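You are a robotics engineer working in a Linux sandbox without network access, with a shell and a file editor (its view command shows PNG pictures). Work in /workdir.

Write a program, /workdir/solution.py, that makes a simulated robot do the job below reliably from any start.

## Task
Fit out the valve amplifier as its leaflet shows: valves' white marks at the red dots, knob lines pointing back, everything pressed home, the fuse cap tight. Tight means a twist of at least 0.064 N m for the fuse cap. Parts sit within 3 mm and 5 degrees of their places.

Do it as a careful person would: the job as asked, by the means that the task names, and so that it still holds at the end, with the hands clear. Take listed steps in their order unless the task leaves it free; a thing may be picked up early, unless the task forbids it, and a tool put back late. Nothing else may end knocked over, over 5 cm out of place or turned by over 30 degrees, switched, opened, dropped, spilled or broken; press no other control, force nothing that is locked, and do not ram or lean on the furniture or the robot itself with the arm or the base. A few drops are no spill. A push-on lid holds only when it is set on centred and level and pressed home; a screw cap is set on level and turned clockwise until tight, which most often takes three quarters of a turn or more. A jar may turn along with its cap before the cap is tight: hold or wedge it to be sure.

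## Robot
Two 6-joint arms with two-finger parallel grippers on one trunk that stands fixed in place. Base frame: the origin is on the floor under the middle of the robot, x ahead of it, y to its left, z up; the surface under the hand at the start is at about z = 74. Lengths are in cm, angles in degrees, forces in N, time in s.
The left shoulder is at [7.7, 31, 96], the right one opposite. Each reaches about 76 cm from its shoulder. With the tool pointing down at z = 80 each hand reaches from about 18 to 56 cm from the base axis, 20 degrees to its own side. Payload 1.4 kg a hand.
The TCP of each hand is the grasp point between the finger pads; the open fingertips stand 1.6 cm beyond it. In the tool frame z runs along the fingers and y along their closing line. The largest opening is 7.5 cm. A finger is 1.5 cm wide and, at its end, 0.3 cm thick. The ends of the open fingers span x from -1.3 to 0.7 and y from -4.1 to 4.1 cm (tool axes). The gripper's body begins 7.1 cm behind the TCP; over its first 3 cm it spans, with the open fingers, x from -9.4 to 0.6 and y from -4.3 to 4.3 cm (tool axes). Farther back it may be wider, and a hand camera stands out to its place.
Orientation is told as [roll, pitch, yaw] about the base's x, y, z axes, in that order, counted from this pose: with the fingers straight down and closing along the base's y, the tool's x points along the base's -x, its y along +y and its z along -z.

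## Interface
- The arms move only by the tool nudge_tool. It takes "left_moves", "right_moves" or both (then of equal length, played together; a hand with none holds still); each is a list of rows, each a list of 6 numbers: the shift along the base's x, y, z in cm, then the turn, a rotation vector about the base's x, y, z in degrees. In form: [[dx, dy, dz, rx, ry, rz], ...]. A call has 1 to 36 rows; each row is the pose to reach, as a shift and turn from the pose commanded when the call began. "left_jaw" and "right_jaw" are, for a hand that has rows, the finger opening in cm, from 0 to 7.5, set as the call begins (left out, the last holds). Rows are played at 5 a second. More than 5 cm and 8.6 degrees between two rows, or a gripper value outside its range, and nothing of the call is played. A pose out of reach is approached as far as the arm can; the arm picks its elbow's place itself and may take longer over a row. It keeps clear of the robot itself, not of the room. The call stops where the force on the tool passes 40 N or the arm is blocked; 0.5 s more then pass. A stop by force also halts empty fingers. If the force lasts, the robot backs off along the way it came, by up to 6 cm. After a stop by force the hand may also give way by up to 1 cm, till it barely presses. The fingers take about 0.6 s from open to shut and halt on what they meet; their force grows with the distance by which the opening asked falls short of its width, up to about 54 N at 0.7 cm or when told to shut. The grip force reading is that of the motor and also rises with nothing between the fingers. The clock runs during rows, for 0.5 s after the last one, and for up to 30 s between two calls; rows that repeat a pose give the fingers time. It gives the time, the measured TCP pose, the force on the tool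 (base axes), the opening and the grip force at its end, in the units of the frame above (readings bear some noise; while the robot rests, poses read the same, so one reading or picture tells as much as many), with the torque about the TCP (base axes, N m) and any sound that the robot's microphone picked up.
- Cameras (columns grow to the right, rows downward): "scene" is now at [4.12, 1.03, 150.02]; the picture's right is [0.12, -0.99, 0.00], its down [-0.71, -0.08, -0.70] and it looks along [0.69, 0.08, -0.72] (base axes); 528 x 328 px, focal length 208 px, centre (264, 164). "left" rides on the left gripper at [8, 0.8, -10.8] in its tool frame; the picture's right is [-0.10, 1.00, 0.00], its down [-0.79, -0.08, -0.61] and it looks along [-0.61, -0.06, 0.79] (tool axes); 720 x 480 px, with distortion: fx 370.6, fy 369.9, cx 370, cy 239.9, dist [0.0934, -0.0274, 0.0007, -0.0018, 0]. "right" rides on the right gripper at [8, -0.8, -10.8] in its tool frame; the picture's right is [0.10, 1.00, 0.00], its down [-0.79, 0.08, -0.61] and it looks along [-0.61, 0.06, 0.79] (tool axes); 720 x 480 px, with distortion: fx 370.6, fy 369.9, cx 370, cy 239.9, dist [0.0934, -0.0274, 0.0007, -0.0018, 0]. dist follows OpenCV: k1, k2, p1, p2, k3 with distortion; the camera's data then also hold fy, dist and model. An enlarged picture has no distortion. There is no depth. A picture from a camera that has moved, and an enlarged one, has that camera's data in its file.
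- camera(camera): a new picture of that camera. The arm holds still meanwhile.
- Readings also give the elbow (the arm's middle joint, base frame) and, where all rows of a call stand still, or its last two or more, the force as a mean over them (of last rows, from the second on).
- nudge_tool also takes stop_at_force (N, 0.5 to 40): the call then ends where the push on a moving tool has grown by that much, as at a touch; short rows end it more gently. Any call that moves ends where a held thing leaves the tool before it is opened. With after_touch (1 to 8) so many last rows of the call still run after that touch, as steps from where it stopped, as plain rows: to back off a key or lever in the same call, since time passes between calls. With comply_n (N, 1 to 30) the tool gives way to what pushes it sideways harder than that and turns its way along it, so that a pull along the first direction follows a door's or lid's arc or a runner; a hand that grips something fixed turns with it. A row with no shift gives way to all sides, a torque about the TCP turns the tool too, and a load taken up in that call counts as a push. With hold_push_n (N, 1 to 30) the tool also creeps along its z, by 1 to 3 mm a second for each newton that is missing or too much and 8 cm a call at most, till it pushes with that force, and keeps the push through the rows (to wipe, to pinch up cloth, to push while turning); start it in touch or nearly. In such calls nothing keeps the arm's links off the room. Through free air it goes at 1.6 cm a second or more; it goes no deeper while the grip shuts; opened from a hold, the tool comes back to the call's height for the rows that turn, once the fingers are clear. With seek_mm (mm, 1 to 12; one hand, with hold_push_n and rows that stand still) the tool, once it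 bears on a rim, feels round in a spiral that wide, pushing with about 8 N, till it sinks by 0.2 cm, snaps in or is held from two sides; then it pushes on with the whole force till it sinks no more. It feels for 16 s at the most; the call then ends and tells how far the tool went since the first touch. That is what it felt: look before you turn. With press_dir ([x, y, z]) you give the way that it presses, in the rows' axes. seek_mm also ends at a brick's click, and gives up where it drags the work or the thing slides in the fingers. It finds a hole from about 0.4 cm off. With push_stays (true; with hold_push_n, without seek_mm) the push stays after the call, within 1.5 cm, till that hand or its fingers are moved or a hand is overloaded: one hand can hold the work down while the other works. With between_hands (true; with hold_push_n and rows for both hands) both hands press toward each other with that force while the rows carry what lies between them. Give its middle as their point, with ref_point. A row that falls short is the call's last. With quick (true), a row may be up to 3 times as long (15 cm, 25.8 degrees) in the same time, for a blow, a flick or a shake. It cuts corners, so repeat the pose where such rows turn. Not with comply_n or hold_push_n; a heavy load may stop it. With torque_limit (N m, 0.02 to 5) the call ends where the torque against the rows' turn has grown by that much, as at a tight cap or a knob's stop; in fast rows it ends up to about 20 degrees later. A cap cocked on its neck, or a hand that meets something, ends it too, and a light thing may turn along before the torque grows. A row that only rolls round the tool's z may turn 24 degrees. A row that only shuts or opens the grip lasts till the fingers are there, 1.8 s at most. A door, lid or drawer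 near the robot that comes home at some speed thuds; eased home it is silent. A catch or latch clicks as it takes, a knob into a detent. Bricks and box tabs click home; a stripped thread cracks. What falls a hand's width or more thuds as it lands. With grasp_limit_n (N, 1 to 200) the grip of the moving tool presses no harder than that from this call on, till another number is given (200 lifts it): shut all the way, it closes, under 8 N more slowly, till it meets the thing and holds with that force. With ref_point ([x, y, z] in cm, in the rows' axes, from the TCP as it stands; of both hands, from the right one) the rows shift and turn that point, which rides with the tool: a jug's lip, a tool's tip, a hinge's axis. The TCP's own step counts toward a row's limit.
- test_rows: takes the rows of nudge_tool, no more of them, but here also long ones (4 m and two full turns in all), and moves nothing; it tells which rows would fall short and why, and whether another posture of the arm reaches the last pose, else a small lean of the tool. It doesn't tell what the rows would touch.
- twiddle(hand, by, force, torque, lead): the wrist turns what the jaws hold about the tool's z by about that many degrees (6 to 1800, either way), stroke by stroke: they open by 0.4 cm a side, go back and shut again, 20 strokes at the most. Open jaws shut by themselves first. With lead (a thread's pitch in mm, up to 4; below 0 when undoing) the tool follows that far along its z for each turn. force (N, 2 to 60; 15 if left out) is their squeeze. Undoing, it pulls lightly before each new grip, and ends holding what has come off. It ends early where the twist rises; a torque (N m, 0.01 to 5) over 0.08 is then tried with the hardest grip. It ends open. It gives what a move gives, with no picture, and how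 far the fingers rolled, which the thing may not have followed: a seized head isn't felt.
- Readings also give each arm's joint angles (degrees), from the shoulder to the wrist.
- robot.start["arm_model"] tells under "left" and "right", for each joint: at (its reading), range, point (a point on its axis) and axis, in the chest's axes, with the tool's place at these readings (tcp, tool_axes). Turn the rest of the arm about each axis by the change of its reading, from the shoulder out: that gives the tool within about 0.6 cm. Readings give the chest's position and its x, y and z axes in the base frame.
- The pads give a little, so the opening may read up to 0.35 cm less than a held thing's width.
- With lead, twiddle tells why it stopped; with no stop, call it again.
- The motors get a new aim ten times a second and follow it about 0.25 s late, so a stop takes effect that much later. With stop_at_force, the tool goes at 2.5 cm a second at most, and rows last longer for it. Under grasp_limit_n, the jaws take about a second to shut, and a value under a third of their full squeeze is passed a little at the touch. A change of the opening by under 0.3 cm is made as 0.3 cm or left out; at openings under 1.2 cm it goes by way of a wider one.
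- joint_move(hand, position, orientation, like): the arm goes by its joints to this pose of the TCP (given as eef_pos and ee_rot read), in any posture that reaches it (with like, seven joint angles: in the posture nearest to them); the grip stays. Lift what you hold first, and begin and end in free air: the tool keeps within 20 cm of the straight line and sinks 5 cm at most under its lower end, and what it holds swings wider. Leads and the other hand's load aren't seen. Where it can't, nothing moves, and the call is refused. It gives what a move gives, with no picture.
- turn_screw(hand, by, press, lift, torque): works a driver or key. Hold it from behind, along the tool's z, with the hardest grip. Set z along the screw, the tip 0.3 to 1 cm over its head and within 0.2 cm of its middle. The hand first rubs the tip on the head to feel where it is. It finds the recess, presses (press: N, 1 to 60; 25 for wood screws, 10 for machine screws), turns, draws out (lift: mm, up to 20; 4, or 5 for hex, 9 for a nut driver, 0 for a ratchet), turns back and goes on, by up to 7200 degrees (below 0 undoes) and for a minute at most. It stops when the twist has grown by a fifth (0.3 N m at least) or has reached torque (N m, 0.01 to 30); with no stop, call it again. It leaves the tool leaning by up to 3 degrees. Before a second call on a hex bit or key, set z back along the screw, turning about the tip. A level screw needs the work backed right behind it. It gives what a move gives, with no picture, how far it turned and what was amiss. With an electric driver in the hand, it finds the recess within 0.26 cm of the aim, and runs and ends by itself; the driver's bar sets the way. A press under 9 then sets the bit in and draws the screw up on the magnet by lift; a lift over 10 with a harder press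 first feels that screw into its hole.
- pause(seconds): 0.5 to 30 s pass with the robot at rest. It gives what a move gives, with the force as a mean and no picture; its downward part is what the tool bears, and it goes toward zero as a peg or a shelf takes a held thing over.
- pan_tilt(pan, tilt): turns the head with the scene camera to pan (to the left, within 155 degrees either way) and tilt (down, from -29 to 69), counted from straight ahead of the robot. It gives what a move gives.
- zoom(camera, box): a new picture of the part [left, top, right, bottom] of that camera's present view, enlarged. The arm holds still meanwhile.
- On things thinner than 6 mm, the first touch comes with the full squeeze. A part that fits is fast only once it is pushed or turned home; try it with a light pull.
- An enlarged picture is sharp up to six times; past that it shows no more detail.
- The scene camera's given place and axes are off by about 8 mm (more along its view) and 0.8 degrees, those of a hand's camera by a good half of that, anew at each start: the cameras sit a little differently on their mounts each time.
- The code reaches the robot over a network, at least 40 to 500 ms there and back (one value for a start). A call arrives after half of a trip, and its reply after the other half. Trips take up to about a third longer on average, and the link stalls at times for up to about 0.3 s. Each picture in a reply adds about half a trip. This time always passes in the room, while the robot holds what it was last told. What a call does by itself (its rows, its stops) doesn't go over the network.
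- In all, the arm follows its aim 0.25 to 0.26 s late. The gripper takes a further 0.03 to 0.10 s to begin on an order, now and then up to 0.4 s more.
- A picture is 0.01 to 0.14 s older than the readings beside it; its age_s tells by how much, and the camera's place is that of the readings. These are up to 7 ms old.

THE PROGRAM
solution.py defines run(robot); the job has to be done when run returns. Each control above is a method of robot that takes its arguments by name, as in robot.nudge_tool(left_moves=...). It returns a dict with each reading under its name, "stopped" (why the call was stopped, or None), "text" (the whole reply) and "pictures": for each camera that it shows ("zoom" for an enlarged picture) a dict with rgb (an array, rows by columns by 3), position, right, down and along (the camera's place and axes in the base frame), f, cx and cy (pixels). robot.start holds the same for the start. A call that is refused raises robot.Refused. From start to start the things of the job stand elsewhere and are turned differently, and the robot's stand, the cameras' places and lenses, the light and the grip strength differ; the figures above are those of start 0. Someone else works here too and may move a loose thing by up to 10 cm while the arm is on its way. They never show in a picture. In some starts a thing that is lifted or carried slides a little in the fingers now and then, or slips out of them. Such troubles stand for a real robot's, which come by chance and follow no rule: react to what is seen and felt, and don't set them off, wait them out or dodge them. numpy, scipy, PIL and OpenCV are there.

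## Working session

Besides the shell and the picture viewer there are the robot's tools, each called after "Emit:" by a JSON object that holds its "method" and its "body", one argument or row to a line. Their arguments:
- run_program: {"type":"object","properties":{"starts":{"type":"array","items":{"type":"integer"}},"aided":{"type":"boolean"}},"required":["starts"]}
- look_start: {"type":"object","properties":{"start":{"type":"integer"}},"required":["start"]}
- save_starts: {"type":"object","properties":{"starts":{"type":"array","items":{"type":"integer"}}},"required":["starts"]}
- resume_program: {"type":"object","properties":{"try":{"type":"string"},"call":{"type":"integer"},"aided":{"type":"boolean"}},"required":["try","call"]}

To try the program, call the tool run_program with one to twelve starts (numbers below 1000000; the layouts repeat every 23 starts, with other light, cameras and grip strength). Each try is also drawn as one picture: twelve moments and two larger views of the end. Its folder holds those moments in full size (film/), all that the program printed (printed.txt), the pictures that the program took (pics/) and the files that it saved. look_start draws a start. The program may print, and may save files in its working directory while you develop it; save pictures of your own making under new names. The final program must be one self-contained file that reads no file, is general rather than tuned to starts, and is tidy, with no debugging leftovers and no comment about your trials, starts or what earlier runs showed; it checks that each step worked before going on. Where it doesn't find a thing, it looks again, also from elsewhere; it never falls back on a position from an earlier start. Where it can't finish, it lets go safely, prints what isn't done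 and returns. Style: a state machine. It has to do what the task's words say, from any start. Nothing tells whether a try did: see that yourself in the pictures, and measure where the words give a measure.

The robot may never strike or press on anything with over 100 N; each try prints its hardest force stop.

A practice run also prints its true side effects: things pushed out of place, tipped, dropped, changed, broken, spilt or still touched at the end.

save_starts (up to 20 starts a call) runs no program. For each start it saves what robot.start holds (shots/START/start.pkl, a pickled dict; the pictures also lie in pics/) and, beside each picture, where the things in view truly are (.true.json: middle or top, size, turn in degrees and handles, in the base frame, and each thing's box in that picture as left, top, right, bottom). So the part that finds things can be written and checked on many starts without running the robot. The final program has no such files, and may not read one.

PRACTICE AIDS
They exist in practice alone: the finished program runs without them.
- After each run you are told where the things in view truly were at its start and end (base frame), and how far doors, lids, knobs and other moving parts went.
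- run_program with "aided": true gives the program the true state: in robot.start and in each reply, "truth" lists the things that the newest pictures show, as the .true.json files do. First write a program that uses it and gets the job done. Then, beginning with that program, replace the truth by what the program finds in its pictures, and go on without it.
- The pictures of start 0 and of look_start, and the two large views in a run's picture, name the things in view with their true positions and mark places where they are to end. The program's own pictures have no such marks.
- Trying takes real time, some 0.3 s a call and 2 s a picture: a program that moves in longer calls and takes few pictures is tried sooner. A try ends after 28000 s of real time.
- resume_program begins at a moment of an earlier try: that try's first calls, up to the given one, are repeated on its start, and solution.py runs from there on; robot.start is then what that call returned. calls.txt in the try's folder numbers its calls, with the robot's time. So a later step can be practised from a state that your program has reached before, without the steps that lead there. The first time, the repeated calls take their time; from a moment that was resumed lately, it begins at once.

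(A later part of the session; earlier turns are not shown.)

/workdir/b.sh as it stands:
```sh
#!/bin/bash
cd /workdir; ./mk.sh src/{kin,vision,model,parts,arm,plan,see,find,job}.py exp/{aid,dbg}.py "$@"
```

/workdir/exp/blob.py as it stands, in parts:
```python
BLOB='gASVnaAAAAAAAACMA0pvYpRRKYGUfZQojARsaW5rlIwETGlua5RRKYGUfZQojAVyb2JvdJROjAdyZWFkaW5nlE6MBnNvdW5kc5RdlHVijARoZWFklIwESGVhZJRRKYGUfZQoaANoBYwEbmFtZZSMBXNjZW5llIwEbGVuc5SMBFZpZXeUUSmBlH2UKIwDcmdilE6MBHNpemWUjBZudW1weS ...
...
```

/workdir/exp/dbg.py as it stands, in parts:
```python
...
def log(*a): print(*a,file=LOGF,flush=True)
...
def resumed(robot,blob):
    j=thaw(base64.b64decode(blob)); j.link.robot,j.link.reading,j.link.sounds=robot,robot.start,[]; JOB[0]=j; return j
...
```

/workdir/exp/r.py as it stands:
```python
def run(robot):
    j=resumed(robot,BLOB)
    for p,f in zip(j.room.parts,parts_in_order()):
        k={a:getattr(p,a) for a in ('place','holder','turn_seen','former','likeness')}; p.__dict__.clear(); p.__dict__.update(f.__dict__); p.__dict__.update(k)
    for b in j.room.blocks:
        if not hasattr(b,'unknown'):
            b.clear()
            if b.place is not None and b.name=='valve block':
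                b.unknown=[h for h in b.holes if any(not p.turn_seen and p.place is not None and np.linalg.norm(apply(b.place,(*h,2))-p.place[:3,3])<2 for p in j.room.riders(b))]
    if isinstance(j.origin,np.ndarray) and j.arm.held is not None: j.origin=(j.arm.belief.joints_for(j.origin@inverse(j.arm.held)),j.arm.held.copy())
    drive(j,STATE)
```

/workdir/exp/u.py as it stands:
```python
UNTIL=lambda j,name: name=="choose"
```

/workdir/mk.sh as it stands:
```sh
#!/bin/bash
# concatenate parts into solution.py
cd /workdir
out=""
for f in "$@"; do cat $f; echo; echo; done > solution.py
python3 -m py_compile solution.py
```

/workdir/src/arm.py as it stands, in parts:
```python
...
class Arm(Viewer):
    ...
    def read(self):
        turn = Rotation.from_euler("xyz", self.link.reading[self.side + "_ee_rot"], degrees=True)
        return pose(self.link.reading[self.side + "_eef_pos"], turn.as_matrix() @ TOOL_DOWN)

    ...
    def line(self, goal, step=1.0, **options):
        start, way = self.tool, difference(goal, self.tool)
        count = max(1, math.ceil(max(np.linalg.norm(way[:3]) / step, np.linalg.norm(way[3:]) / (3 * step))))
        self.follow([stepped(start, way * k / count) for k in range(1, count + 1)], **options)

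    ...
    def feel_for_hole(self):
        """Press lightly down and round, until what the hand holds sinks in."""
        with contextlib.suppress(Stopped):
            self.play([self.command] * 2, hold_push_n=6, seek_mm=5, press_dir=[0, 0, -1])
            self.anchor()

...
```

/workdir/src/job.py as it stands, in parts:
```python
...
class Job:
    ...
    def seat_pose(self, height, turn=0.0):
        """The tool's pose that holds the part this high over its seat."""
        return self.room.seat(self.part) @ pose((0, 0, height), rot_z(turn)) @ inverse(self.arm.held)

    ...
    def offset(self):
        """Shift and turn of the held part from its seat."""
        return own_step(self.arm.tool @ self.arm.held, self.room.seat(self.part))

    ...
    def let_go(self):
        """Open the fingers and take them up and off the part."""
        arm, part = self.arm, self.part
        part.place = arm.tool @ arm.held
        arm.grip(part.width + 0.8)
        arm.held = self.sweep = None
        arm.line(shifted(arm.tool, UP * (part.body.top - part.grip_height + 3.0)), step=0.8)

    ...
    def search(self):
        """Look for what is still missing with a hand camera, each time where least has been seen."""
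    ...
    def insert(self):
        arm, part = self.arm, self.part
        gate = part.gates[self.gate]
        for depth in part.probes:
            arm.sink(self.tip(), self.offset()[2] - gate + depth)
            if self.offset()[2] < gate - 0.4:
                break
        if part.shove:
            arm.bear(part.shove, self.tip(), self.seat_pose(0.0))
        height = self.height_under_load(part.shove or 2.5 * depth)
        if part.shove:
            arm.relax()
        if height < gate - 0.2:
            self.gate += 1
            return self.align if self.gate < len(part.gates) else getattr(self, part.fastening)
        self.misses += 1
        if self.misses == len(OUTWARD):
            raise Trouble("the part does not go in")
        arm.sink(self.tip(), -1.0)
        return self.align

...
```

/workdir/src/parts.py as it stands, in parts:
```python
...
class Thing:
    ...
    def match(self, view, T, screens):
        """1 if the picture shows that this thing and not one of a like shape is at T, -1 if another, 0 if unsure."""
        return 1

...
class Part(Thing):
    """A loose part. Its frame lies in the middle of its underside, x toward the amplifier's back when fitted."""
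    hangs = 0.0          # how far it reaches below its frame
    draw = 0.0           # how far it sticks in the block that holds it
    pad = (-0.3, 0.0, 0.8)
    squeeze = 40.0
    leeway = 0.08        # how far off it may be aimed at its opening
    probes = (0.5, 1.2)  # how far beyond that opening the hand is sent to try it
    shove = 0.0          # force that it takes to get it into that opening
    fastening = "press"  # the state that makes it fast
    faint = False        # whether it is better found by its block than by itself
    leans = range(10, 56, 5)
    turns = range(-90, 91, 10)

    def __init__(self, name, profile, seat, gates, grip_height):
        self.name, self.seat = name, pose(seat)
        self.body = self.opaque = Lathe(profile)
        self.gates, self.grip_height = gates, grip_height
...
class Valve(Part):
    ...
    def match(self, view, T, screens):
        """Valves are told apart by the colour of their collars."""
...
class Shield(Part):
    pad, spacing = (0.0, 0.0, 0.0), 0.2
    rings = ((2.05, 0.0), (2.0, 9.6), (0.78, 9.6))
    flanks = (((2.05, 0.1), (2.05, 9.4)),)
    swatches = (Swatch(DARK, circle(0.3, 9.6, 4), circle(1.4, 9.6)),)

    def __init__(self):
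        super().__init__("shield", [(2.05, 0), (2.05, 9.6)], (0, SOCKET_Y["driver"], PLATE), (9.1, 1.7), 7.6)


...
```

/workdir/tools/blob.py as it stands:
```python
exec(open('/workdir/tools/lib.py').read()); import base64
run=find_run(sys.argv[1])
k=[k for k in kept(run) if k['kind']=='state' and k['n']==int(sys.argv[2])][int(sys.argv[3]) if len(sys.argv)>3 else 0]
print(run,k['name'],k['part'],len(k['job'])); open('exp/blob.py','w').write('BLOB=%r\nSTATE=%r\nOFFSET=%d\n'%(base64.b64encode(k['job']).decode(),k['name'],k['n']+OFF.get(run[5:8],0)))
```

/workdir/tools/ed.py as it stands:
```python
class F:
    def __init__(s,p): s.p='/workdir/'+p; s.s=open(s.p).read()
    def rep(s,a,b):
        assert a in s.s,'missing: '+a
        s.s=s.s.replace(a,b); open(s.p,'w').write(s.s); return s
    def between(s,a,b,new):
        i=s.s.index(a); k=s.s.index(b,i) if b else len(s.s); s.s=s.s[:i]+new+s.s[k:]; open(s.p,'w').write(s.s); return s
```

Emit:
{"method": "run_program", "body": {
  "starts": [98,100,101,104,107,108],
  "aided": true
}}

```text
start 98: the program ran to its end; ended at 893 s after 575 calls; force stops 0; side effects: none; picture: runs/045_start98/film.png
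truly, at the start (base frame, cm): small driver valve middle [48.1, -26.2, 79.0], turned -46.0 degrees; black output valve middle [48.2, -19.0, 79.9], turned -61.0 degrees; black output valve middle [55.3, -26.3, 79.9], turned -131.0 degrees; red rectifier valve middle [55.4, -19.1, 79.6], turned -111.0 degrees; valve shield middle [63.0, 22.0, 78.8], turned -56.0 degrees; fuse cap middle [43.0, 20.0, 75.1], turned -118.0 degrees; large knob middle [36.0, 17.2, 74.9], turned -48.0 degrees; small knob middle [36.0, -23.1, 74.9], turned -107.0 degrees; black key middle [48.2, 34.0, 75.3], turned -89.0 degrees; white high c key middle [50.7, 44.4, 74.8], turned -91.0 degrees; white f key middle [50.7, 39.0, 74.8], turned -91.0 degrees; white d key middle [50.7, 49.8, 74.8], turned -92.0 degrees; white a key middle [50.7, 55.2, 74.8], turned -92.0 degrees; black key middle [60.0, 34.0, 75.3], turned -88.0 degrees; fuse block middle [52.0, 20.1, 74.8], turned -88.0 degrees; valve block middle [51.7, -22.6, 75.0], turned -91.0 degrees
truly, at the end (base frame, cm): black output valve middle [53.8, -1.1, 84.9], turned -90.0 degrees; black output valve middle [53.8, 4.7, 84.9], turned -90.0 degrees; red rectifier valve middle [53.8, -6.9, 84.6], turned -90.0 degrees; valve shield middle [53.8, 10.8, 84.0], turned -52.0 degrees; fuse cap middle [48.0, -6.5, 81.6], turned -123.0 degrees; large knob middle [48.0, 2.0, 80.4], turned -88.0 degrees; small knob middle [48.0, 8.2, 80.4], turned -93.0 degrees; black key middle [48.2, 34.0, 75.3], turned -89.0 degrees; white f key middle [50.7, 39.0, 74.8], turned -91.0 degrees; white high c key middle [50.7, 44.4, 74.8], turned -91.0 degrees; white d key middle [50.7, 49.8, 74.8], turned -92.0 degrees; white a key middle [50.7, 55.2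, 74.8], turned -92.0 degrees; valve block middle [51.6, -22.6, 75.0], turned -91.0 degrees; fuse block middle [51.8, 20.1, 74.8], turned -87.0 degrees; black key middle [60.0, 34.0, 75.3], turned -88.0 degrees
large knob: the right arm stopped in row 5 (right hand): the held thing left the tool; the commanded pose is now the measured one
All parts are fitted.

start 100: the program ran to its end; ended at 949 s after 608 calls; force stops 0; side effects: none; picture: runs/045_start100/film.png
truly, at the start (base frame, cm): glass fuse middle [57.7, 24.7, 76.0], turned -91.0 degrees; small driver valve middle [39.4, -22.9, 79.0], turned -64.0 degrees; black output valve middle [41.8, -16.1, 79.9], turned -79.0 degrees; black output valve middle [46.2, -25.3, 79.9], turned -149.0 degrees; red rectifier valve middle [48.6, -18.5, 79.6], turned -129.0 degrees; valve shield middle [63.6, 20.5, 78.8], turned -89.0 degrees; fuse cap middle [40.5, 25.4, 75.1], turned -64.0 degrees; large knob middle [41.4, 18.9, 74.9], turned -8.0 degrees; small knob middle [58.8, -29.7, 74.9], turned -92.0 degrees; valve amplifier middle [54.0, 2.0, 79.7], turned -90.0 degrees; black key middle [48.2, 34.0, 75.3], turned -89.0 degrees; fuse block middle [57.7, 24.7, 74.8], turned -91.0 degrees; valve block middle [44.0, -20.7, 75.0], turned -109.0 degrees; white f key middle [50.7, 39.0, 74.8], turned -91.0 degrees
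truly, at the end (base frame, cm): black output valve middle [53.8, -1.1, 84.9], turned -90.0 degrees; black output valve middle [53.8, 4.7, 84.9], turned -90.0 degrees; red rectifier valve middle [53.8, -6.9, 84.6], turned -90.0 degrees; valve shield middle [53.8, 10.8, 84.0], turned -76.0 degrees; fuse cap middle [48.0, -6.5, 81.6], turned -69.0 degrees; large knob middle [48.0, 2.0, 80.4], turned -92.0 degrees; small knob middle [48.0, 8.2, 80.4], turned -91.0 degrees; black key middle [48.2, 34.0, 75.3], turned -89.0 degrees; white f key middle [50.7, 39.0, 74.8], turned -91.0 degrees; white high c key middle [50.7, 44.4, 74.8], turned -91.0 degrees; white d key middle [50.7, 49.8, 74.8], turned -92.0 degrees; white a key middle [50.7, 55.2, 74.8], turned -92.0 degrees; valve block middle [43.9, -20.6, 75.0], turned -110.0 degrees; black key middle [60.0, 34.0, 75.3], turned -88.0 degrees; fuse block middle [57.5, 24.7, 74.8], turned -91.0 degrees
All parts are fitted.

start 101: the program ran to its end; ended at 837 s after 563 calls; force stops 0; side effects: none; picture: runs/045_start101/film.png
truly, at the start (base frame, cm): small driver valve middle [46.1, -26.6, 79.0], turned -44.0 degrees; black output valve middle [45.9, -19.4, 79.9], turned -59.0 degrees; black output valve middle [53.3, -26.4, 79.9], turned -129.0 degrees; red rectifier valve middle [53.1, -19.2, 79.6], turned -109.0 degrees; valve shield middle [64.9, 24.3, 78.8], turned -70.0 degrees; fuse cap middle [46.0, 27.8, 75.1], turned -72.0 degrees; large knob middle [44.6, 21.4, 74.9], turned -56.0 degrees; small knob middle [38.9, -28.9, 74.9], turned -154.0 degrees; white d key middle [50.7, 49.8, 74.8], turned -92.0 degrees; white high c key middle [50.7, 44.4, 74.8], turned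 -91.0 degrees; black key middle [48.2, 34.0, 75.3], turned -89.0 degrees; white f key middle [50.7, 39.0, 74.8], turned -91.0 degrees; white a key middle [50.7, 55.2, 74.8], turned -92.0 degrees; valve block middle [49.6, -22.9, 75.0], turned -89.0 degrees; black key middle [60.0, 34.0, 75.3], turned -88.0 degrees; fuse block middle [58.4, 25.4, 74.8], turned -97.0 degrees
truly, at the end (base frame, cm): black output valve middle [53.8, -1.1, 84.9], turned -90.0 degrees; black output valve middle [53.8, 4.7, 84.9], turned -90.0 degrees; red rectifier valve middle [53.8, -6.9, 84.6], turned -90.0 degrees; valve shield middle [53.8, 10.8, 84.0], turned -74.0 degrees; fuse cap middle [48.0, -6.5, 81.6], turned -92.0 degrees; large knob middle [48.0, 2.0, 80.4], turned -92.0 degrees; small knob middle [48.0, 8.2, 80.4], turned -89.0 degrees; black key middle [48.2, 34.0, 75.3], turned -89.0 degrees; white f key middle [50.7, 39.0, 74.8], turned -91.0 degrees; white high c key middle [50.7, 44.4, 74.8], turned -91.0 degrees; white d key middle [50.7, 49.8, 74.8], turned -92.0 degrees; white a key middle [50.7, 55.2, 74.8], turned -92.0 degrees; valve block middle [49.5, -22.9, 75.0], turned -88.0 degrees; black key middle [60.0, 34.0, 75.3], turned -88.0 degrees; fuse block middle [58.3, 25.4, 74.8], turned -97.0 degrees
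All parts are fitted.

start 104: the program ran to its end; ended at 759 s after 588 calls; force stops 0; side effects: none; picture: runs/045_start104/film.png
truly, at the start (base frame, cm): glass fuse middle [49.0, 19.9, 76.0], turned -84.0 degrees; small driver valve middle [43.9, -24.9, 79.0], turned -55.0 degrees; black output valve middle [45.2, -17.8, 79.9], turned -70.0 degrees; black output valve middle [51.0, -26.1, 79.9], turned -140.0 degrees; red rectifier valve middle [52.3, -19.0, 79.6], turned -120.0 degrees; valve shield middle [63.1, 19.5, 78.8], turned -94.0 degrees; fuse cap middle [43.9, 22.7, 75.1], turned -128.0 degrees; large knob middle [41.9, 14.8, 74.9], turned -12.0 degrees; small knob middle [44.0, -34.2, 74.9], turned -96.0 degrees; black key middle [48.2, 34.0, 75.3], turned -89.0 degrees; white high c key middle [50.7, 44.4, 74.8], turned -91.0 degrees; white d key middle [50.7, 49.8, 74.8], turned -92.0 degrees; white f key middle [50.7, 39.0, 74.8], turned -91.0 degrees; white a key middle [50.7, 55.2, 74.8], turned -92.0 degrees; fuse block middle [49.0, 19.9, 74.8], turned -84.0 degrees; valve block middle [48.1, -21.9, 75.0], turned -100.0 degrees
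truly, at the end (base frame, cm): black output valve middle [53.8, -1.1, 84.9], turned -90.0 degrees; black output valve middle [53.8, 4.7, 84.9], turned -90.0 degrees; red rectifier valve middle [53.8, -6.9, 84.6], turned -90.0 degrees; valve shield middle [53.8, 10.8, 84.0], turned -103.0 degrees; fuse cap middle [48.0, -6.5, 81.6], turned -143.0 degrees; large knob middle [48.0, 2.0, 80.4], turned -90.0 degrees; small knob middle [48.0, 8.2, 80.4], turned -88.0 degrees; black key middle [48.2, 34.0, 75.3], turned -89.0 degrees; white f key middle [50.7, 39.0, 74.8], turned -91.0 degrees; white high c key middle [50.7, 44.4, 74.8], turned -91.0 degrees; white d key middle [50.7, 49.8, 74.8], turned -92.0 degrees; white a key middle [50.7, 55.2, 74.8], turned -92.0 degrees; valve block middle [48.0, -21.9, 75.0], turned -100.0 degrees; fuse block middle [49.0, 20.0, 74.8], turned -85.0 degrees; black key middle [60.0, 34.0, 75.3], turned -88.0 degrees
All parts are fitted.

start 107: the program ran to its end; ended at 731 s after 568 calls; force stops 0; side effects: none; picture: runs/045_start107/film.png
truly, at the start (base frame, cm): small driver valve middle [41.0, -23.2, 79.0], turned -49.0 degrees; black output valve middle [41.5, -16.1, 79.9], turned -64.0 degrees; black output valve middle [48.2, -23.7, 79.9], turned -134.0 degrees; red rectifier valve middle [48.6, -16.5, 79.6], turned -114.0 degrees; valve shield middle [66.9, 24.7, 78.8], turned -94.0 degrees; fuse cap middle [50.4, 30.1, 75.1], turned -70.0 degrees; large knob middle [45.7, 20.4, 74.9], turned -63.0 degrees; small knob middle [53.8, -32.8, 74.9], turned -162.0 degrees; white d key middle [50.7, 49.8, 74.8], turned -92.0 degrees; white high c key middle [50.7, 44.4, 74.8], turned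 -91.0 degrees; black key middle [48.2, 34.0, 75.3], turned -89.0 degrees; white f key middle [50.7, 39.0, 74.8], turned -91.0 degrees; white a key middle [50.7, 55.2, 74.8], turned -92.0 degrees; valve block middle [44.8, -19.9, 75.0], turned -94.0 degrees; black key middle [60.0, 34.0, 75.3], turned -88.0 degrees
truly, at the end (base frame, cm): black output valve middle [53.8, -1.1, 84.9], turned -90.0 degrees; black output valve middle [53.8, 4.7, 84.9], turned -90.0 degrees; red rectifier valve middle [53.8, -6.9, 84.6], turned -90.0 degrees; valve shield middle [53.8, 10.8, 84.0], turned -101.0 degrees; fuse cap middle [48.0, -6.5, 81.6], turned -92.0 degrees; large knob middle [48.0, 2.0, 80.4], turned -92.0 degrees; small knob middle [48.0, 8.2, 80.4], turned -90.0 degrees; black key middle [48.2, 34.0, 75.3], turned -89.0 degrees; white f key middle [50.7, 39.0, 74.8], turned -91.0 degrees; white high c key middle [50.7, 44.4, 74.8], turned -91.0 degrees; white d key middle [50.7, 49.8, 74.8], turned -92.0 degrees; white a key middle [50.7, 55.2, 74.8], turned -92.0 degrees; valve block middle [44.7, -19.9, 75.0], turned -93.0 degrees; black key middle [60.0, 34.0, 75.3], turned -88.0 degrees
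All parts are fitted.

start 108: the program ran to its end; ended at 749 s after 564 calls; force stops 0; side effects: none; picture: runs/045_start108/film.png
truly, at the start (base frame, cm): small driver valve middle [44.8, -25.0, 79.0], turned -52.0 degrees; black output valve middle [45.6, -17.8, 79.9], turned -67.0 degrees; black output valve middle [51.9, -25.8, 79.9], turned -137.0 degrees; red rectifier valve middle [52.8, -18.7, 79.6], turned -117.0 degrees; valve shield middle [60.9, 23.1, 78.8], turned -72.0 degrees; fuse cap middle [42.7, 29.6, 75.1], turned -108.0 degrees; large knob middle [37.3, 12.7, 74.9], turned -23.0 degrees; small knob middle [51.3, -37.6, 74.9], turned -120.0 degrees; valve amplifier middle [54.0, 2.0, 79.7], turned -90.0 degrees; fuse block middle [53.3, 22.3, 74.8], turned -89.0 degrees; black key middle [48.2, 34.0, 75.3], turned -89.0 degrees; valve block middle [48.8, -21.8, 75.0], turned -97.0 degrees
truly, at the end (base frame, cm): black output valve middle [53.8, -1.1, 84.9], turned -90.0 degrees; black output valve middle [53.8, 4.7, 84.9], turned -90.0 degrees; red rectifier valve middle [53.8, -6.9, 84.6], turned -90.0 degrees; valve shield middle [53.8, 10.8, 84.0], turned -69.0 degrees; fuse cap middle [48.0, -6.5, 81.6], turned -128.0 degrees; large knob middle [48.0, 2.0, 80.4], turned -90.0 degrees; small knob middle [48.0, 8.2, 80.4], turned -90.0 degrees; black key middle [48.2, 34.0, 75.3], turned -89.0 degrees; white f key middle [50.7, 39.0, 74.8], turned -91.0 degrees; white high c key middle [50.7, 44.4, 74.8], turned -91.0 degrees; white d key middle [50.7, 49.8, 74.8], turned -92.0 degrees; white a key middle [50.7, 55.2, 74.8], turned -92.0 degrees; valve block middle [48.6, -21.8, 75.0], turned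 -97.0 degrees; fuse block middle [53.2, 22.4, 74.8], turned -89.0 degrees; black key middle [60.0, 34.0, 75.3], turned -88.0 degrees
All parts are fitted.
```

```bash
cd /workdir; python3 tools/sum.py 045
```

```text
045_start100 looks 0  | rectifier insp1 | driver pr2 | shield ins4 pr1 | cap 12 0.05 0.18 0.54 0.41
045_start101 looks 0  | rectifier pr1 | driver insp2 | shield pr1 | cap 12 0.04 0.07 0.3 0.35
     #265 slid shield 0.88 [-0.04, 0.04, 0.76, 0.63, 0.88, -0.04]
045_start104 looks 0  | rectifier pr1 insp1 | shield pr1 | small knob pr2 | large knob pr2 | cap 12 0.05 0.13 0.36 0.3
045_start107 looks 0  | output R pr1 | shield pr2 | cap 12 0.05 0.08 0.29 0.35
     #273 held shield 0.98 [0.47, -0.09, 0.08, -0.65, -3.51, -0.01]
045_start108 looks 0  | rectifier pr1 insp3 | cap 12 0.05 0.14 0.32 0.31
045_start98 looks 0  | rectifier pr1 | output R ins1 | shield pr1 | cap 12 0.04 0.1 0.22 0.31
     #533 lift stopped in row 5 (right hand): the held thing left the tool; the commanded pose is now the
     #531 TROUBLE lift large knob Stopped('the right arm stopped in row 5 (right hand): the held thing left the tool; th
     TROUBLE lift stopped in row 5 (right hand): the held thing left the tool; the commanded pose is now the
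```

```bash
cd /workdir && cat > tools/seg.sh <<'EOF'
#!/bin/bash
# seg.sh RUNDIR from to : log lines between call numbers
awk -v a=$2 -v b=$3 '{ if (match($0,/^ *[#\[][0-9]+/)) { s=substr($0,RSTART,RLENGTH); gsub(/[^0-9]/,"",s); n=s+0 } if (n>=a && n<=b) print }' /workdir/runs/$1/log.txt | sed -e 's/ tr=\[[^]]*\]//; s/stopped in row [0-9]* ([a-z]* hand): //; s/; the commanded pose is now the measured one//; s/ cpu=[0-9]*//; s/ t=[0-9]*//; s/dtool=\[0. 0. 0. 0. 0. 0.\]//; s/  */ /g' | cut -c1-${W:-170}
EOF
chmod +x tools/seg.sh; tools/seg.sh 045_start98 530 540 | head -20; grep -n "^\[.*small knob" runs/045_start98/log.txt | awk '{printf "%s %s ", $1,$2}'; echo; grep -n "^\[.*shield" runs/045_start100/log.txt | awk '{printf "%s %s ", $1,$2}'
```

```text
 #530 nudge1 p=[35.41 17.47 75.78] Fz=0 Mz=0.03 o=4.28/0.1 T(36.0, 17.2, 74.9)/42/0 
[530] grasp large knob 
 #531 nudge8 p=[35.35 17.32 75.76] Fz=0 Mz=0.03 o=2.79/47.0 T(36.0, 17.2, 75.0)/42/0 
[531] lift large knob 
 #532 nudge4 off=[-12.45 14.94 -5.02 -0.58 0.72 40.96] Fz=-2 Mz=0.05 o=2.79/46.0 T(35.8, 16.8, 75.3)/41/1 
 #533 nudge5 off=[-12.48 15.24 -0.67 -0.26 0.51 40.96] Fz=-0 Mz=0.03 o=0.0/0.0 T(34.9, 16.4, 74.9)/43/0 the held thing left the tool
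 #534 joint0 off=[-12.43 15.2 -0.68 -0.31 0.6 40.96] Fz=-0 Mz=0.01 o=0.0/0.0 T(34.9, 16.4, 74.9)/43/0 
TROUBLE lift large knob Stopped('the right arm the held thing left the tool')
[534] recover large knob 
 #535 joint0 off=[-12.43 15.2 -0.68 -0.31 0.6 40.96] Fz=0 Mz=0.01 o=0.0/0.0 T(34.9, 16.4, 74.9)/43/0 
 #536 joint0 off=[-12.43 15.17 -0.7 -0.31 0.6 40.96] Fz=0 Mz=0.02 o=0.0/0.2 T(34.9, 16.4, 74.9)/43/0 
[536] survey large knob 
 #537 nudge25 p=[ 26.1 -41.42 99.2 ] Fz=0 Mz=-0.02 o=0.0/0.1 T(34.9, 16.4, 74.9)/43/0 
 #538 pan_t0 p=[ 26.09 -41.42 99.2 ] Fz=1 Mz=-0.02 o=0.0/0.2 T(34.9, 16.4, 74.9)/43/0 
 #540 outlook scene eye=[ 2.48 0.46 149.17]
638:[481] approach 641:[483] reach 648:[489] grasp 650:[490] lift 653:[492] carry 658:[495] align 666:[501] insert 670:[504] press 675:[508] release 678:[510] check 681:[511] survey 686:[516] search 687:[516] choose 
313:[225] approach 316:[227] reach 327:[237] grasp 329:[238] lift 332:[240] carry 336:[243] align 341:[251] insert 344:[253] align 356:[263] insert 361:[267] align 370:[274] insert 375:[278] align 387:[288] insert 392:[292] align 398:[296] insert 403:[300] align 411:[306] insert 414:[308] press 426:[318] release 429:[320] check 431:[321] survey 436:[326] search 437:[326] choose 
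```

```bash
cd /workdir && tools/seg.sh 045_start98 493 510 | grep -v "slid"; tools/seg.sh 045_start100 251 318 | grep -E "insert|height|held|nudge[4-9]|snap" | cut -c1-140
```

```text
 #493 nudge17 off=[ 0.12 -0.1 4.94 -0.21 -0.28 0.09] Fz=2 Mz=-0.03 o=2.01/47.0 T(48.2, 7.9, 85.4)/-3/4 
 #494 sight amplifier 0.89/181 dtool=[-0.01 -0.18 -0. -0.14 -0.13 -0.33] off=[ 0.11 -0.28 4.94 -0.35 -0.4 -0.24] 0.1s
 #495 held small knob 0.93/163 dheld=[ 0.15 -0.06 0.02 -1.59 -3.38 0.4 ] off=[ 0.26 -0.34 4.96 -1.95 -3.78 0.16] 0.1s
[495] align small knob 
 #496 nudge5 off=[-0.14 -0. 1.73 0.27 0.6 -0.23] Fz=1 Mz=0.06 o=2.01/46.8 T(47.9, 8.2, 82.2)/-4/1 
 #497 nudge1 off=[0.04 0.02 1.82 0.36 0.14 0.04] Fz=1 Mz=-0.06 o=2.01/46.1 T(48.0, 8.2, 82.3)/-3/0 
 #498 nudge1 off=[ 0.22 -0.16 1.93 0.01 -0.37 0.02] Fz=1 Mz=0.0 o=2.01/45.8 T(48.2, 8.0, 82.4)/-3/0 
 #499 nudge1 off=[0.07 0.05 1.83 0.37 0.13 0.24] Fz=-1 Mz=0.0 o=2.01/46.5 T(48.1, 8.2, 82.3)/-3/0 
 #500 sight amplifier 0.91/182 dtool=[-0. -0.05 -0.02 -0.02 -0.03 -0.06] off=[ 0.06 -0.01 1.82 0.35 0.1 0.18] 0.1s
 #501 held small knob 0.97/163 dheld=[ 0.02 -0.01 -0. 0.03 -0.06 -0.4 ] off=[ 0.08 -0.01 1.81 0.38 0.04 -0.22] 0.1s
[501] insert small knob 
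 #502 nudge7 off=[-0.03 0.01 0.91 0.66 0.79 -0.31] Fz=1 Mz=-0.06 o=2.01/46.3 T(48.0, 8.2, 81.4)/-3/1 
 #503 nudge6 off=[-0.05 0.01 0.27 0.88 1.13 -0.24] Fz=1 Mz=-0.04 o=2.01/46.5 T(48.0, 8.2, 80.8)/-3/1 
 #504 height 0.31 read 0.27 at 3.0 N T(48.0, 8.2, 80.8)/-3/1
[504] press small knob 
 #505 nudge5 off=[-0.12 -0.18 -0.11 -0.13 0.36 -0.27] Fz=7 Mz=0.05 o=2.01/46.1 T(48.0, 8.2, 80.4)/-3/0 the arm was blocked heard: snap
 #506 joint0 off=[-0.05 -0.1 -0.05 -0.02 0.21 -0.15] Fz=0 Mz=0.07 o=2.01/46.2 T(48.0, 8.2, 80.4)/-4/0 
 #507 nudge2 off=[-0.02 -0.07 -0.05 -0.1 0.24 -0.11] Fz=0 Mz=0.1 o=2.01/45.6 T(48.0, 8.2, 80.4)/-4/0 
 #508 nudge2 off=[-0.01 -0.03 -0.05 -0.06 0.33 -0.01] Fz=-0 Mz=0.11 o=2.01/46.7 T(48.0, 8.2, 80.4)/-4/0 
[508] release small knob 
 #509 nudge4 off=[-0. -0.04 -0.05 -0.09 0.23 -0.01] Fz=-0 Mz=-0.02 o=2.91/0.0 T(48.0, 8.2, 80.4)/-3/0 
 #510 nudge5 p=[47.56 9.17 84.61] Fz=-2 Mz=-0.01 o=2.91/0.0 T(48.0, 8.2, 80.4)/-3/0 
[510] check small knob 
[251] insert shield 
 #252 nudge7 off=[-0.11 0.02 8.43 0.65 1.13 0.01] Fz=-1 Mz=-0.02 o=4.01/37.9 T(53.7, 10.6, 92.5)/6/1 
 #253 height 8.47 read 8.43 at 1.25 N T(53.7, 10.6, 92.5)/6/1
 #256 slid shield 0.98/148 dheld=[0. 0. 0. 0. 0. 0.] off=[ 0.06 -0.07 2.24 0.03 -0.05 0.11] 0.0s
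 #257 held shield 1.00/64 dheld=[-0.08 0.03 0.01 0.03 -0.3 0. ] off=[-0.02 -0.04 2.25 0.05 -0.35 0.11] 0.0s
[263] insert shield 
 #264 nudge7 off=[-0.16 0.01 1.61 0.11 0.18 -0.07] Fz=3 Mz=0.05 o=3.96/36.6 T(53.8, 10.5, 85.7)/10/0 
 #265 nudge7 off=[-0.04 -0.07 1.59 0.11 0.18 -0.07] Fz=4 Mz=-0.03 o=3.96/36.4 T(53.8, 10.4, 85.7)/10/0 
 #266 height 1.65 read 1.59 at 3.0 N T(53.8, 10.4, 85.7)/10/0
 #267 nudge7 off=[-0.09 -0.01 2.06 0.07 -0.12 -0.08] Fz=-2 Mz=0.03 o=3.96/36.1 T(53.7, 10.5, 86.0)/10/0 
 #271 slid shield 0.97/146 dheld=[0. 0. 0. 0. 0. 0.] off=[ 0.01 -0.04 2.43 -0.11 -0. 0. ] 0.0s
 #272 held shield 0.98/64 dheld=[-0.07 0.02 0.09 0.13 0.53 -0. ] off=[-0.06 -0.02 2.52 0.02 0.52 0. ] 0.0s
[274] insert shield 
 #275 nudge7 off=[ 0.04 -0.01 1.7 0.23 0.89 0.01] Fz=2 Mz=0.0 o=3.96/35.6 T(54.0, 10.4, 85.7)/10/1 
 #276 nudge7 off=[ 0.12 -0.07 1.68 0.38 0.87 0.04] Fz=5 Mz=0.01 o=3.96/36.4 T(54.1, 10.4, 85.7)/10/1 
 #277 height 1.74 read 1.68 at 3.0 N T(54.1, 10.4, 85.7)/10/1
 #278 nudge7 off=[ 0.28 -0.02 2.42 -0.12 0.04 0. ] Fz=-1 Mz=0.05 o=3.96/36.7 T(54.1, 10.4, 86.2)/10/1 
 #283 slid shield 0.92/145 dheld=[-0.15 0.03 -0.13 0.19 1.05 0. ] off=[ 0.11 -0.14 2.35 0.29 0.99 0.04] 1.4s
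 #284 held shield 0.99/63 dheld=[ 0.01 -0.01 0.13 0. -0.01 0. ] off=[ 0.13 -0.14 2.49 0.3 0.99 0.04] 0.1s
[288] insert shield 
 #289 nudge6 off=[ 0.27 -0.15 1.81 0.4 1.1 0.11] Fz=3 Mz=0.01 o=3.96/36.1 T(54.2, 10.5, 85.7)/11/1 
 #290 nudge8 off=[ 0.29 -0.13 1.75 0.5 1.28 0.18] Fz=5 Mz=0.04 o=3.96/35.7 T(54.2, 10.5, 85.7)/11/2 
 #291 height 1.68 read 1.75 at 3.0 N T(54.2, 10.5, 85.7)/11/2
 #292 nudge7 off=[ 0.31 -0.16 2.3 0.42 0.69 0.17] Fz=-1 Mz=0.01 o=3.96/35.6 T(54.2, 10.6, 86.0)/11/1 
 #295 slid shield 0.84/140 dheld=[0. 0. 0. 0. 0. 0.] off=[-0.04 -0.03 2.25 -0.22 0.28 -0.15] 0.0s
 #296 held shield 1.00/62 dheld=[-0.05 0.01 0.05 0.07 0.33 -0. ] off=[-0.1 -0.02 2.3 -0.15 0.6 -0.15] 0.1s
[296] insert shield 
 #297 nudge7 off=[-0.06 -0.3 1.88 -0.44 0.65 -0.4 ] Fz=0 Mz=0.01 o=3.96/35.8 T(53.8, 10.5, 85.7)/11/1 
 #298 nudge8 off=[ 0.13 -0.28 1.83 -0.47 0.46 -0.3 ] Fz=4 Mz=0.02 o=3.96/35.6 T(54.0, 10.4, 85.7)/11/1 
 #299 height 1.92 read 1.83 at 3.0 N T(54.0, 10.4, 85.7)/11/1
 #300 nudge7 off=[ 0.11 -0.33 2.31 -0.66 0.18 -0.44] Fz=-2 Mz=0.02 o=3.96/35.5 T(53.9, 10.4, 86.0)/11/1 
 #305 slid shield 0.93/142 dheld=[-0.12 0.06 -0.17 0.4 0.82 0. ] off=[-0. -0.03 2.08 0.48 0.91 0.12] 1.5s
 #306 held shield 0.98/61 dheld=[ 0.02 -0.01 0.07 -0.07 -0.21 0. ] off=[ 0.02 -0.04 2.14 0.42 0.7 0.12] 0.0s
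[306] insert shield 
 #307 nudge6 off=[-0.16 0.07 1.13 0.78 1.65 0.14] Fz=0 Mz=0.03 o=3.96/35.2 T(53.8, 10.7, 85.1)/12/1 
 #308 height 1.12 read 1.13 at 1.25 N T(53.8, 10.7, 85.1)/12/1
 #309 nudge6 off=[-0.21 0.03 0.08 0.06 0.27 -0.21] Fz=3 Mz=0.01 o=3.91/34.1 T(53.7, 10.8, 84.2)/14/1 the arm was blocked
 #313 slid shield 0.93/143 dheld=[0. 0. 0. 0. 0. 0.] off=[-0.05 -0.03 0.22 0.02 0.01 -0.11] 0.0s
 #314 held shield 1.00/63 dheld=[ 0.1 0. 0.07 -0.13 -1.26 -0. ] off=[ 0.05 -0.02 0.29 -0.12 -1.26 -0.12] 0.0s
 #315 nudge6 off=[ 0.02 -0.06 -0. -0.06 -0.24 -0.46] Fz=5 Mz=0.0 o=3.91/33.3 T(53.8, 10.8, 84.0)/14/0 the arm was blocked heard: snap
```

```bash
cd /workdir && tools/seg.sh 045_start100 240 306 | grep -E "sight|align|carry" | cut -c1-140 | head -24; python3 - <<'EOF'
import re,glob
for d in sorted(glob.glob('/workdir/runs/04[45]_start*')+glob.glob('/workdir/runs/038_start[79][012]')):
    L=open(d+'/log.txt').read().split('\n'); out=d[14:]
    n=int(d.split('start')[1])%23; a=45 if n in(10,13,18) else -45 if n in(11,14,21) else 0
    for i,l in enumerate(L):
        m=re.search(r'seated (.*knob) (\S+) off=\[([^]]*)\] T.*?\)/(\S+?)/',l)
        if m:
            k=max(k for k in range(i) if re.match(r'\[\d+\] insert',L[k]))
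            o=[re.findall(r'off=\[([^]]*)\]',x) for x in L[k:k+2]]; t=re.search(r'\)/(\S+?)/',L[k+1])[1]
            out+=' | %s ins %.1f/%g seated %s %.1f/%g'%(m[1][:5],float(o[1][0].split()[5]),float(t)-a,m[2],float(m[3].split()[5]),float(m[4])-a)
    print(out)
EOF
```

```text
[240] carry shield 
[243] align shield 
[253] align shield 
 #256 sight amplifier 0.47/22 dtool=[-0. 0. -0. 0. 0. 0.] off=[ 0.06 -0.07 2.24 0.03 -0.05 0.11] 0.2s
 #261 sight amplifier 0.59/17 dtool=[-0.08 0.09 0.03 0.26 0.08 -0.23] off=[ 0.05 0.07 2.35 0.27 -0.57 -0.02] 0.3s
 #263 sight amplifier 0.65/17 dtool=[-0. 0.03 0.01 0.03 0.01 -0.01] off=[ 0.02 -0.04 2.29 -0.07 -0.5 -0.25] 0.2s
[267] align shield 
 #271 sight amplifier 0.83/17 dtool=[-0.03 0. -0.03 0.05 0.08 -0.03] off=[ 0.01 -0.04 2.43 -0.11 -0. 0. ] 0.0s
 #274 sight amplifier 0.59/17 dtool=[ 0.04 -0.01 0.05 -0.08 -0.09 0. ] off=[ 0.08 -0.02 2.38 0.15 0.3 0.1 ] 0.2s
[278] align shield 
 #283 sight amplifier 0.53/15 dtool=[ 0.05 -0.04 0.09 -0.1 -0.14 -0.02] off=[ 0.26 -0.17 2.48 0.1 -0.05 0.04] 0.2s
 #288 sight amplifier 0.59/16 dtool=[-0.01 -0.12 0.04 -0.15 -0.06 -0.14] off=[ 0.18 -0.06 2.05 0.49 1.18 0.17] 0.2s
[292] align shield 
 #295 sight amplifier 0.50/17 dtool=[ 0. -0.04 -0.01 -0.05 -0.01 -0.07] off=[-0.04 -0.03 2.25 -0.22 0.28 -0.15] 0.2s
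[300] align shield 
 #305 sight amplifier 0.62/16 dtool=[ 0.01 0.03 -0.01 -0. 0.02 0.1 ] off=[ 0.12 -0.08 2.24 0.08 0.09 0.12] 0.2s
038_start70
038_start71 | small ins 0.1/0 seated 0.80/201 -0.5/0 | large ins 0.2/-1 seated 0.83/270 -0.6/-1
038_start72 | small ins 0.2/0 seated 0.84/201 -0.2/0 | large ins -0.1/-1 seated 0.87/269 1.5/-1
038_start90 | small ins 0.0/0 seated 0.79/201 0.3/0 | large ins 0.1/0 seated 0.77/272 0.2/0
044_start105 | small ins 0.4/1 seated 0.73/202 -0.4/1 | large ins 0.0/2 seated 0.85/270 1.2/0
044_start106 | small ins -0.6/0 seated 0.87/201 0.6/0 | large ins -0.2/0 seated 0.87/273 -0.1/0
044_start80 | small ins 0.0/0 seated 0.75/202 -0.6/0 | large ins -0.5/-1 seated 0.77/270 -0.5/-1
044_start97 | small ins -0.1/0 seated 0.80/201 -0.9/0 | large ins -0.1/1 seated 0.85/270 1.7/1
045_start100 | small ins 0.0/0 seated 0.80/202 -0.9/-1 | large ins -0.1/-2 seated 0.88/270 -1.3/-2
045_start101 | small ins 0.0/1 seated 0.85/201 0.2/1 | large ins -0.1/-1 seated 0.82/270 -1.5/-2
045_start104 | small ins -0.0/2 seated 0.82/202 1.6/2 | large ins 0.1/-1 seated 0.87/269 -0.6/0
045_start107 | small ins 0.1/0 seated 0.85/202 -0.1/0 | large ins 0.3/-2 seated 0.84/270 -1.1/-2
045_start108 | small ins 0.2/0 seated 0.84/201 0.1/0 | large ins 0.1/0 seated 0.84/270 -0.0/0
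045_start98 | small ins -0.3/-3 seated 0.87/201 -2.2/-3 | large ins -0.1/1 seated 0.88/270 2.2/2
```

```bash
cd /workdir && cat tools/fit.py | head -30; python3 tools/fit.py 045:100 256 242 && cp view/a.png view/b.png && python3 tools/fit.py 045:98 501 
```

```text
exec(open('/workdir/tools/lib.py').read())
# usage: fit.py run n... : draws the kept fits whose last picture is call n (green fit; exp=1: expected pose)
run=find_run(sys.argv[1]); ims=[]; want=[int(a) for a in sys.argv[2:] if a.isdigit()]; names=[a for a in sys.argv[2:] if not a.isdigit()]
for k in kept(run):
    if 'ns' in k and (k['ns'][-1] in want or not want) and (not names or any(n in k['name'] for n in names)) and k['count']>0:
        j=job_of(k); arm=j.arms[k['side']=='right']; thing=[t for t in [j.room.amplifier]+j.room.parts+j.room.blocks if t.name==k['name']][0]
        T=inverse(arm.camera)@thing.place if 'exp' in os.environ else k['T']
        v=views_of(run,k)[-1]; m=Subject(thing,T,arm,j.room).marks(T)
        im=draw(v,T,visible_marks(v,T,m),crop=int(os.environ.get('crop',45)),size=(440,360)); cv2.putText(im,'%d %s %.2f'%(k['ns'][-1],k['name'],k['support']),(3,12),0,.45,(255,255,0),1); ims.append(im)
show('a',tile(ims[:16],min(len(ims),3 if len(ims)<10 else 4)))
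```

View /workdir/view/b.png

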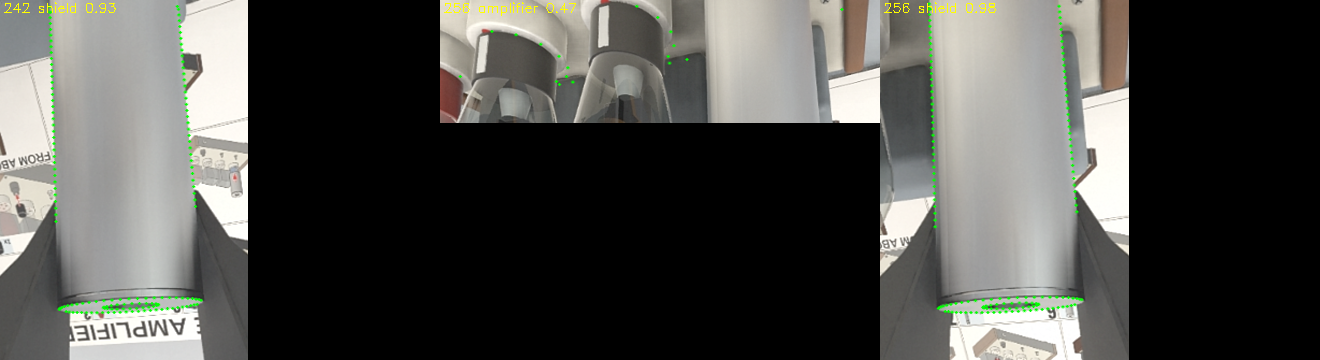

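View /workdir/view/a.png

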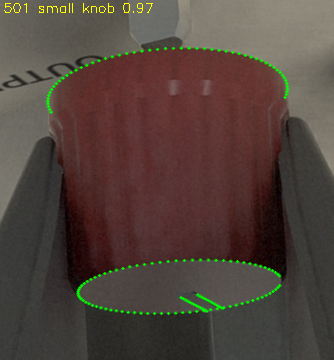

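```bash
cd /workdir && cat > /tmp/e.py <<'EOF'
exec(open('/workdir/tools/ed.py').read())
F('src/job.py').rep('''                break
        if part.shove:
            arm.bear''','''                break
        if part.blind and self.offset()[2] > gate - 0.4:
            arm.feel_for_hole()
        if part.shove:
            arm.bear''')
F('src/parts.py').rep('''    fastening = "press" ''','''    blind = False        # whether it hides that opening, which then has to be felt for
    fastening = "press" ''').rep("pad, spacing = (0.0, 0.0, 0.0), 0.2","pad, spacing, blind = (0.0, 0.0, 0.0), 0.2, True")
EOF
python3 /tmp/e.py; cat > exp/t1.py <<'EOF'
def run(robot):
    j=resumed(robot,BLOB); arm=j.arm
    for turn in (5,10,15,0,-5,-10,-15,0):
        arm.line(j.seat_pose(0.0,turn),step=1.0,rest=2)
    j.let_go()
EOF
python3 tools/blob.py 045:98 508; ./b.sh exp/blob.py exp/t1.py
```

```text
runs/045_start98 release small knob 41270
```

Emit:
{"method": "resume_program", "body": {
  "try": "045_start98",
  "call": 508,
  "aided": true
}}

```text
start 98: the program ran to its end; ended at 807 s after 10 calls; force stops 0; side effects: none; picture: runs/046_start98/film.png
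truly, at the start (base frame, cm): small driver valve middle [48.1, -26.2, 79.0], turned -46.0 degrees; black output valve middle [48.2, -19.0, 79.9], turned -61.0 degrees; black output valve middle [55.3, -26.3, 79.9], turned -131.0 degrees; red rectifier valve middle [55.4, -19.1, 79.6], turned -111.0 degrees; valve shield middle [63.0, 22.0, 78.8], turned -56.0 degrees; fuse cap middle [43.0, 20.0, 75.1], turned -118.0 degrees; large knob middle [36.0, 17.2, 74.9], turned -48.0 degrees; small knob middle [36.0, -23.1, 74.9], turned -107.0 degrees; black key middle [48.2, 34.0, 75.3], turned -89.0 degrees; white high c key middle [50.7, 44.4, 74.8], turned -91.0 degrees; white f key middle [50.7, 39.0, 74.8], turned -91.0 degrees; white d key middle [50.7, 49.8, 74.8], turned -92.0 degrees; white a key middle [50.7, 55.2, 74.8], turned -92.0 degrees; black key middle [60.0, 34.0, 75.3], turned -88.0 degrees; fuse block middle [52.0, 20.1, 74.8], turned -88.0 degrees; valve block middle [51.7, -22.6, 75.0], turned -91.0 degrees
truly, at the end (base frame, cm): black output valve middle [53.8, -1.1, 84.9], turned -90.0 degrees; black output valve middle [53.8, 4.7, 84.9], turned -90.0 degrees; red rectifier valve middle [53.8, -6.9, 84.6], turned -90.0 degrees; fuse cap middle [48.0, -6.5, 81.6], turned -123.0 degrees; large knob middle [36.0, 17.2, 74.9], turned -48.0 degrees; valve amplifier middle [54.0, 2.0, 79.7], turned -90.0 degrees; fuse block middle [51.8, 20.1, 74.8], turned -87.0 degrees; black key middle [48.2, 34.0, 75.3], turned -89.0 degrees; black key middle [60.0, 34.0, 75.3], turned -88.0 degrees; white f key middle [50.7, 39.0, 74.8], turned -91.0 degrees; valve block middle [51.6, -22.6, 75.0], turned -91.0 degrees; amplifier leaflet middle [82.0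, 3.7, 87.3], turned -81.0 degrees; white high c key middle [50.7, 44.4, 74.8], turned -91.0 degrees; white d key middle [50.7, 49.8, 74.8], turned -92.0 degrees
```

```bash
cd /workdir && tools/seg.sh 046_start98 0 999; python3 tools/blob.py 045:100 263; ./b.sh exp/blob.py exp/u.py exp/r.py
```

```text
 #509 nudge4 off=[-0.1 -0.09 -0.07 0.21 0.32 3.94] Fz=1 Mz=-0.14 o=1.99/45.0 T(48.0, 8.2, 80.4)/-3/0 
 #510 nudge5 off=[-0.08 -0.11 -0.05 -0.03 0.24 9.08] Fz=-0 Mz=-0.14 o=1.96/43.0 T(48.0, 8.2, 80.4)/-3/0 
 #511 nudge4 off=[-0.01 -0.11 -0.05 -0.02 -0.07 13.86] Fz=0 Mz=-0.16 o=1.98/44.7 T(48.0, 8.2, 80.4)/-3/0 
 #512 nudge7 off=[ 0.11 -0.05 0.01 -0.77 -0.37 2.09] Fz=-1 Mz=0.44 o=1.99/45.4 T(48.0, 8.2, 80.4)/-4/0 
 #513 nudge5 off=[ 0.1 -0.06 0.02 -0.52 -0.12 -3.2 ] Fz=-1 Mz=0.34 o=2.01/46.6 T(48.0, 8.2, 80.4)/-4/0 
 #514 nudge5 off=[ 0.06 -0.04 0.02 -0.56 -0.02 -8.44] Fz=-2 Mz=0.33 o=2.01/46.9 T(48.0, 8.2, 80.4)/-4/0 
 #515 nudge5 off=[ 0. -0.04 -0.01 -0.45 -0.16 -13.81] Fz=-2 Mz=0.21 o=1.99/45.8 T(48.0, 8.2, 80.4)/-4/0 
 #516 nudge7 off=[-0.09 -0.16 -0.09 -0.09 0.13 -1.58] Fz=0 Mz=-0.18 o=2.01/46.7 T(48.0, 8.2, 80.4)/-3/0 
 #517 nudge4 off=[-0.03 -0.06 -0.06 0.09 -0.05 -0.57] Fz=1 Mz=-0.07 o=2.91/0.1 T(48.0, 8.2, 80.4)/-3/0 
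 #518 nudge5 p=[47.57 9.17 84.71] Fz=-2 Mz=-0.02 o=2.91/0.2 T(48.0, 8.2, 80.4)/-3/0 
runs/045_start100 insert shield 41136
```

Emit:
{"method": "resume_program", "body": {
  "try": "045_start100",
  "call": 263,
  "aided": true
}}

```text
start 100: the program ran to its end; ended at 467 s after 35 calls; force stops 0; side effects: none; picture: runs/047_start100/film.png
truly, at the start (base frame, cm): glass fuse middle [57.7, 24.7, 76.0], turned -91.0 degrees; small driver valve middle [39.4, -22.9, 79.0], turned -64.0 degrees; black output valve middle [41.8, -16.1, 79.9], turned -79.0 degrees; black output valve middle [46.2, -25.3, 79.9], turned -149.0 degrees; red rectifier valve middle [48.6, -18.5, 79.6], turned -129.0 degrees; valve shield middle [63.6, 20.5, 78.8], turned -89.0 degrees; fuse cap middle [40.5, 25.4, 75.1], turned -64.0 degrees; large knob middle [41.4, 18.9, 74.9], turned -8.0 degrees; small knob middle [58.8, -29.7, 74.9], turned -92.0 degrees; valve amplifier middle [54.0, 2.0, 79.7], turned -90.0 degrees; black key middle [48.2, 34.0, 75.3], turned -89.0 degrees; fuse block middle [57.7, 24.7, 74.8], turned -91.0 degrees; valve block middle [44.0, -20.7, 75.0], turned -109.0 degrees; white f key middle [50.7, 39.0, 74.8], turned -91.0 degrees
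truly, at the end (base frame, cm): small driver valve middle [53.7, 10.8, 83.9], turned -90.0 degrees; black output valve middle [53.8, -1.1, 84.9], turned -90.0 degrees; black output valve middle [53.8, 4.7, 84.9], turned -90.0 degrees; red rectifier valve middle [53.8, -6.9, 84.6], turned -90.0 degrees; valve shield middle [53.8, 10.8, 84.0], turned -74.0 degrees; fuse cap middle [40.5, 25.4, 75.1], turned -64.0 degrees; large knob middle [41.4, 18.9, 74.9], turned -8.0 degrees; small knob middle [58.8, -29.7, 74.9], turned -92.0 degrees; black key middle [48.2, 34.0, 75.3], turned -89.0 degrees; white f key middle [50.7, 39.0, 74.8], turned -91.0 degrees; white high c key middle [50.7, 44.4, 74.8], turned -91.0 degrees; white d key middle [50.7, 49.8, 74.8], turned -92.0 degrees; white a key middle [50.7, 55.2, 74.8], turned -92.0 degrees; valve block middle [43.9, -20.6, 75.0], turned -110.0 degrees; black key middle [60.0, 34.0, 75.3], turned -88.0 degrees; fuse block middle [57.7, 24.7, 74.8], turned -91.0 degrees
```

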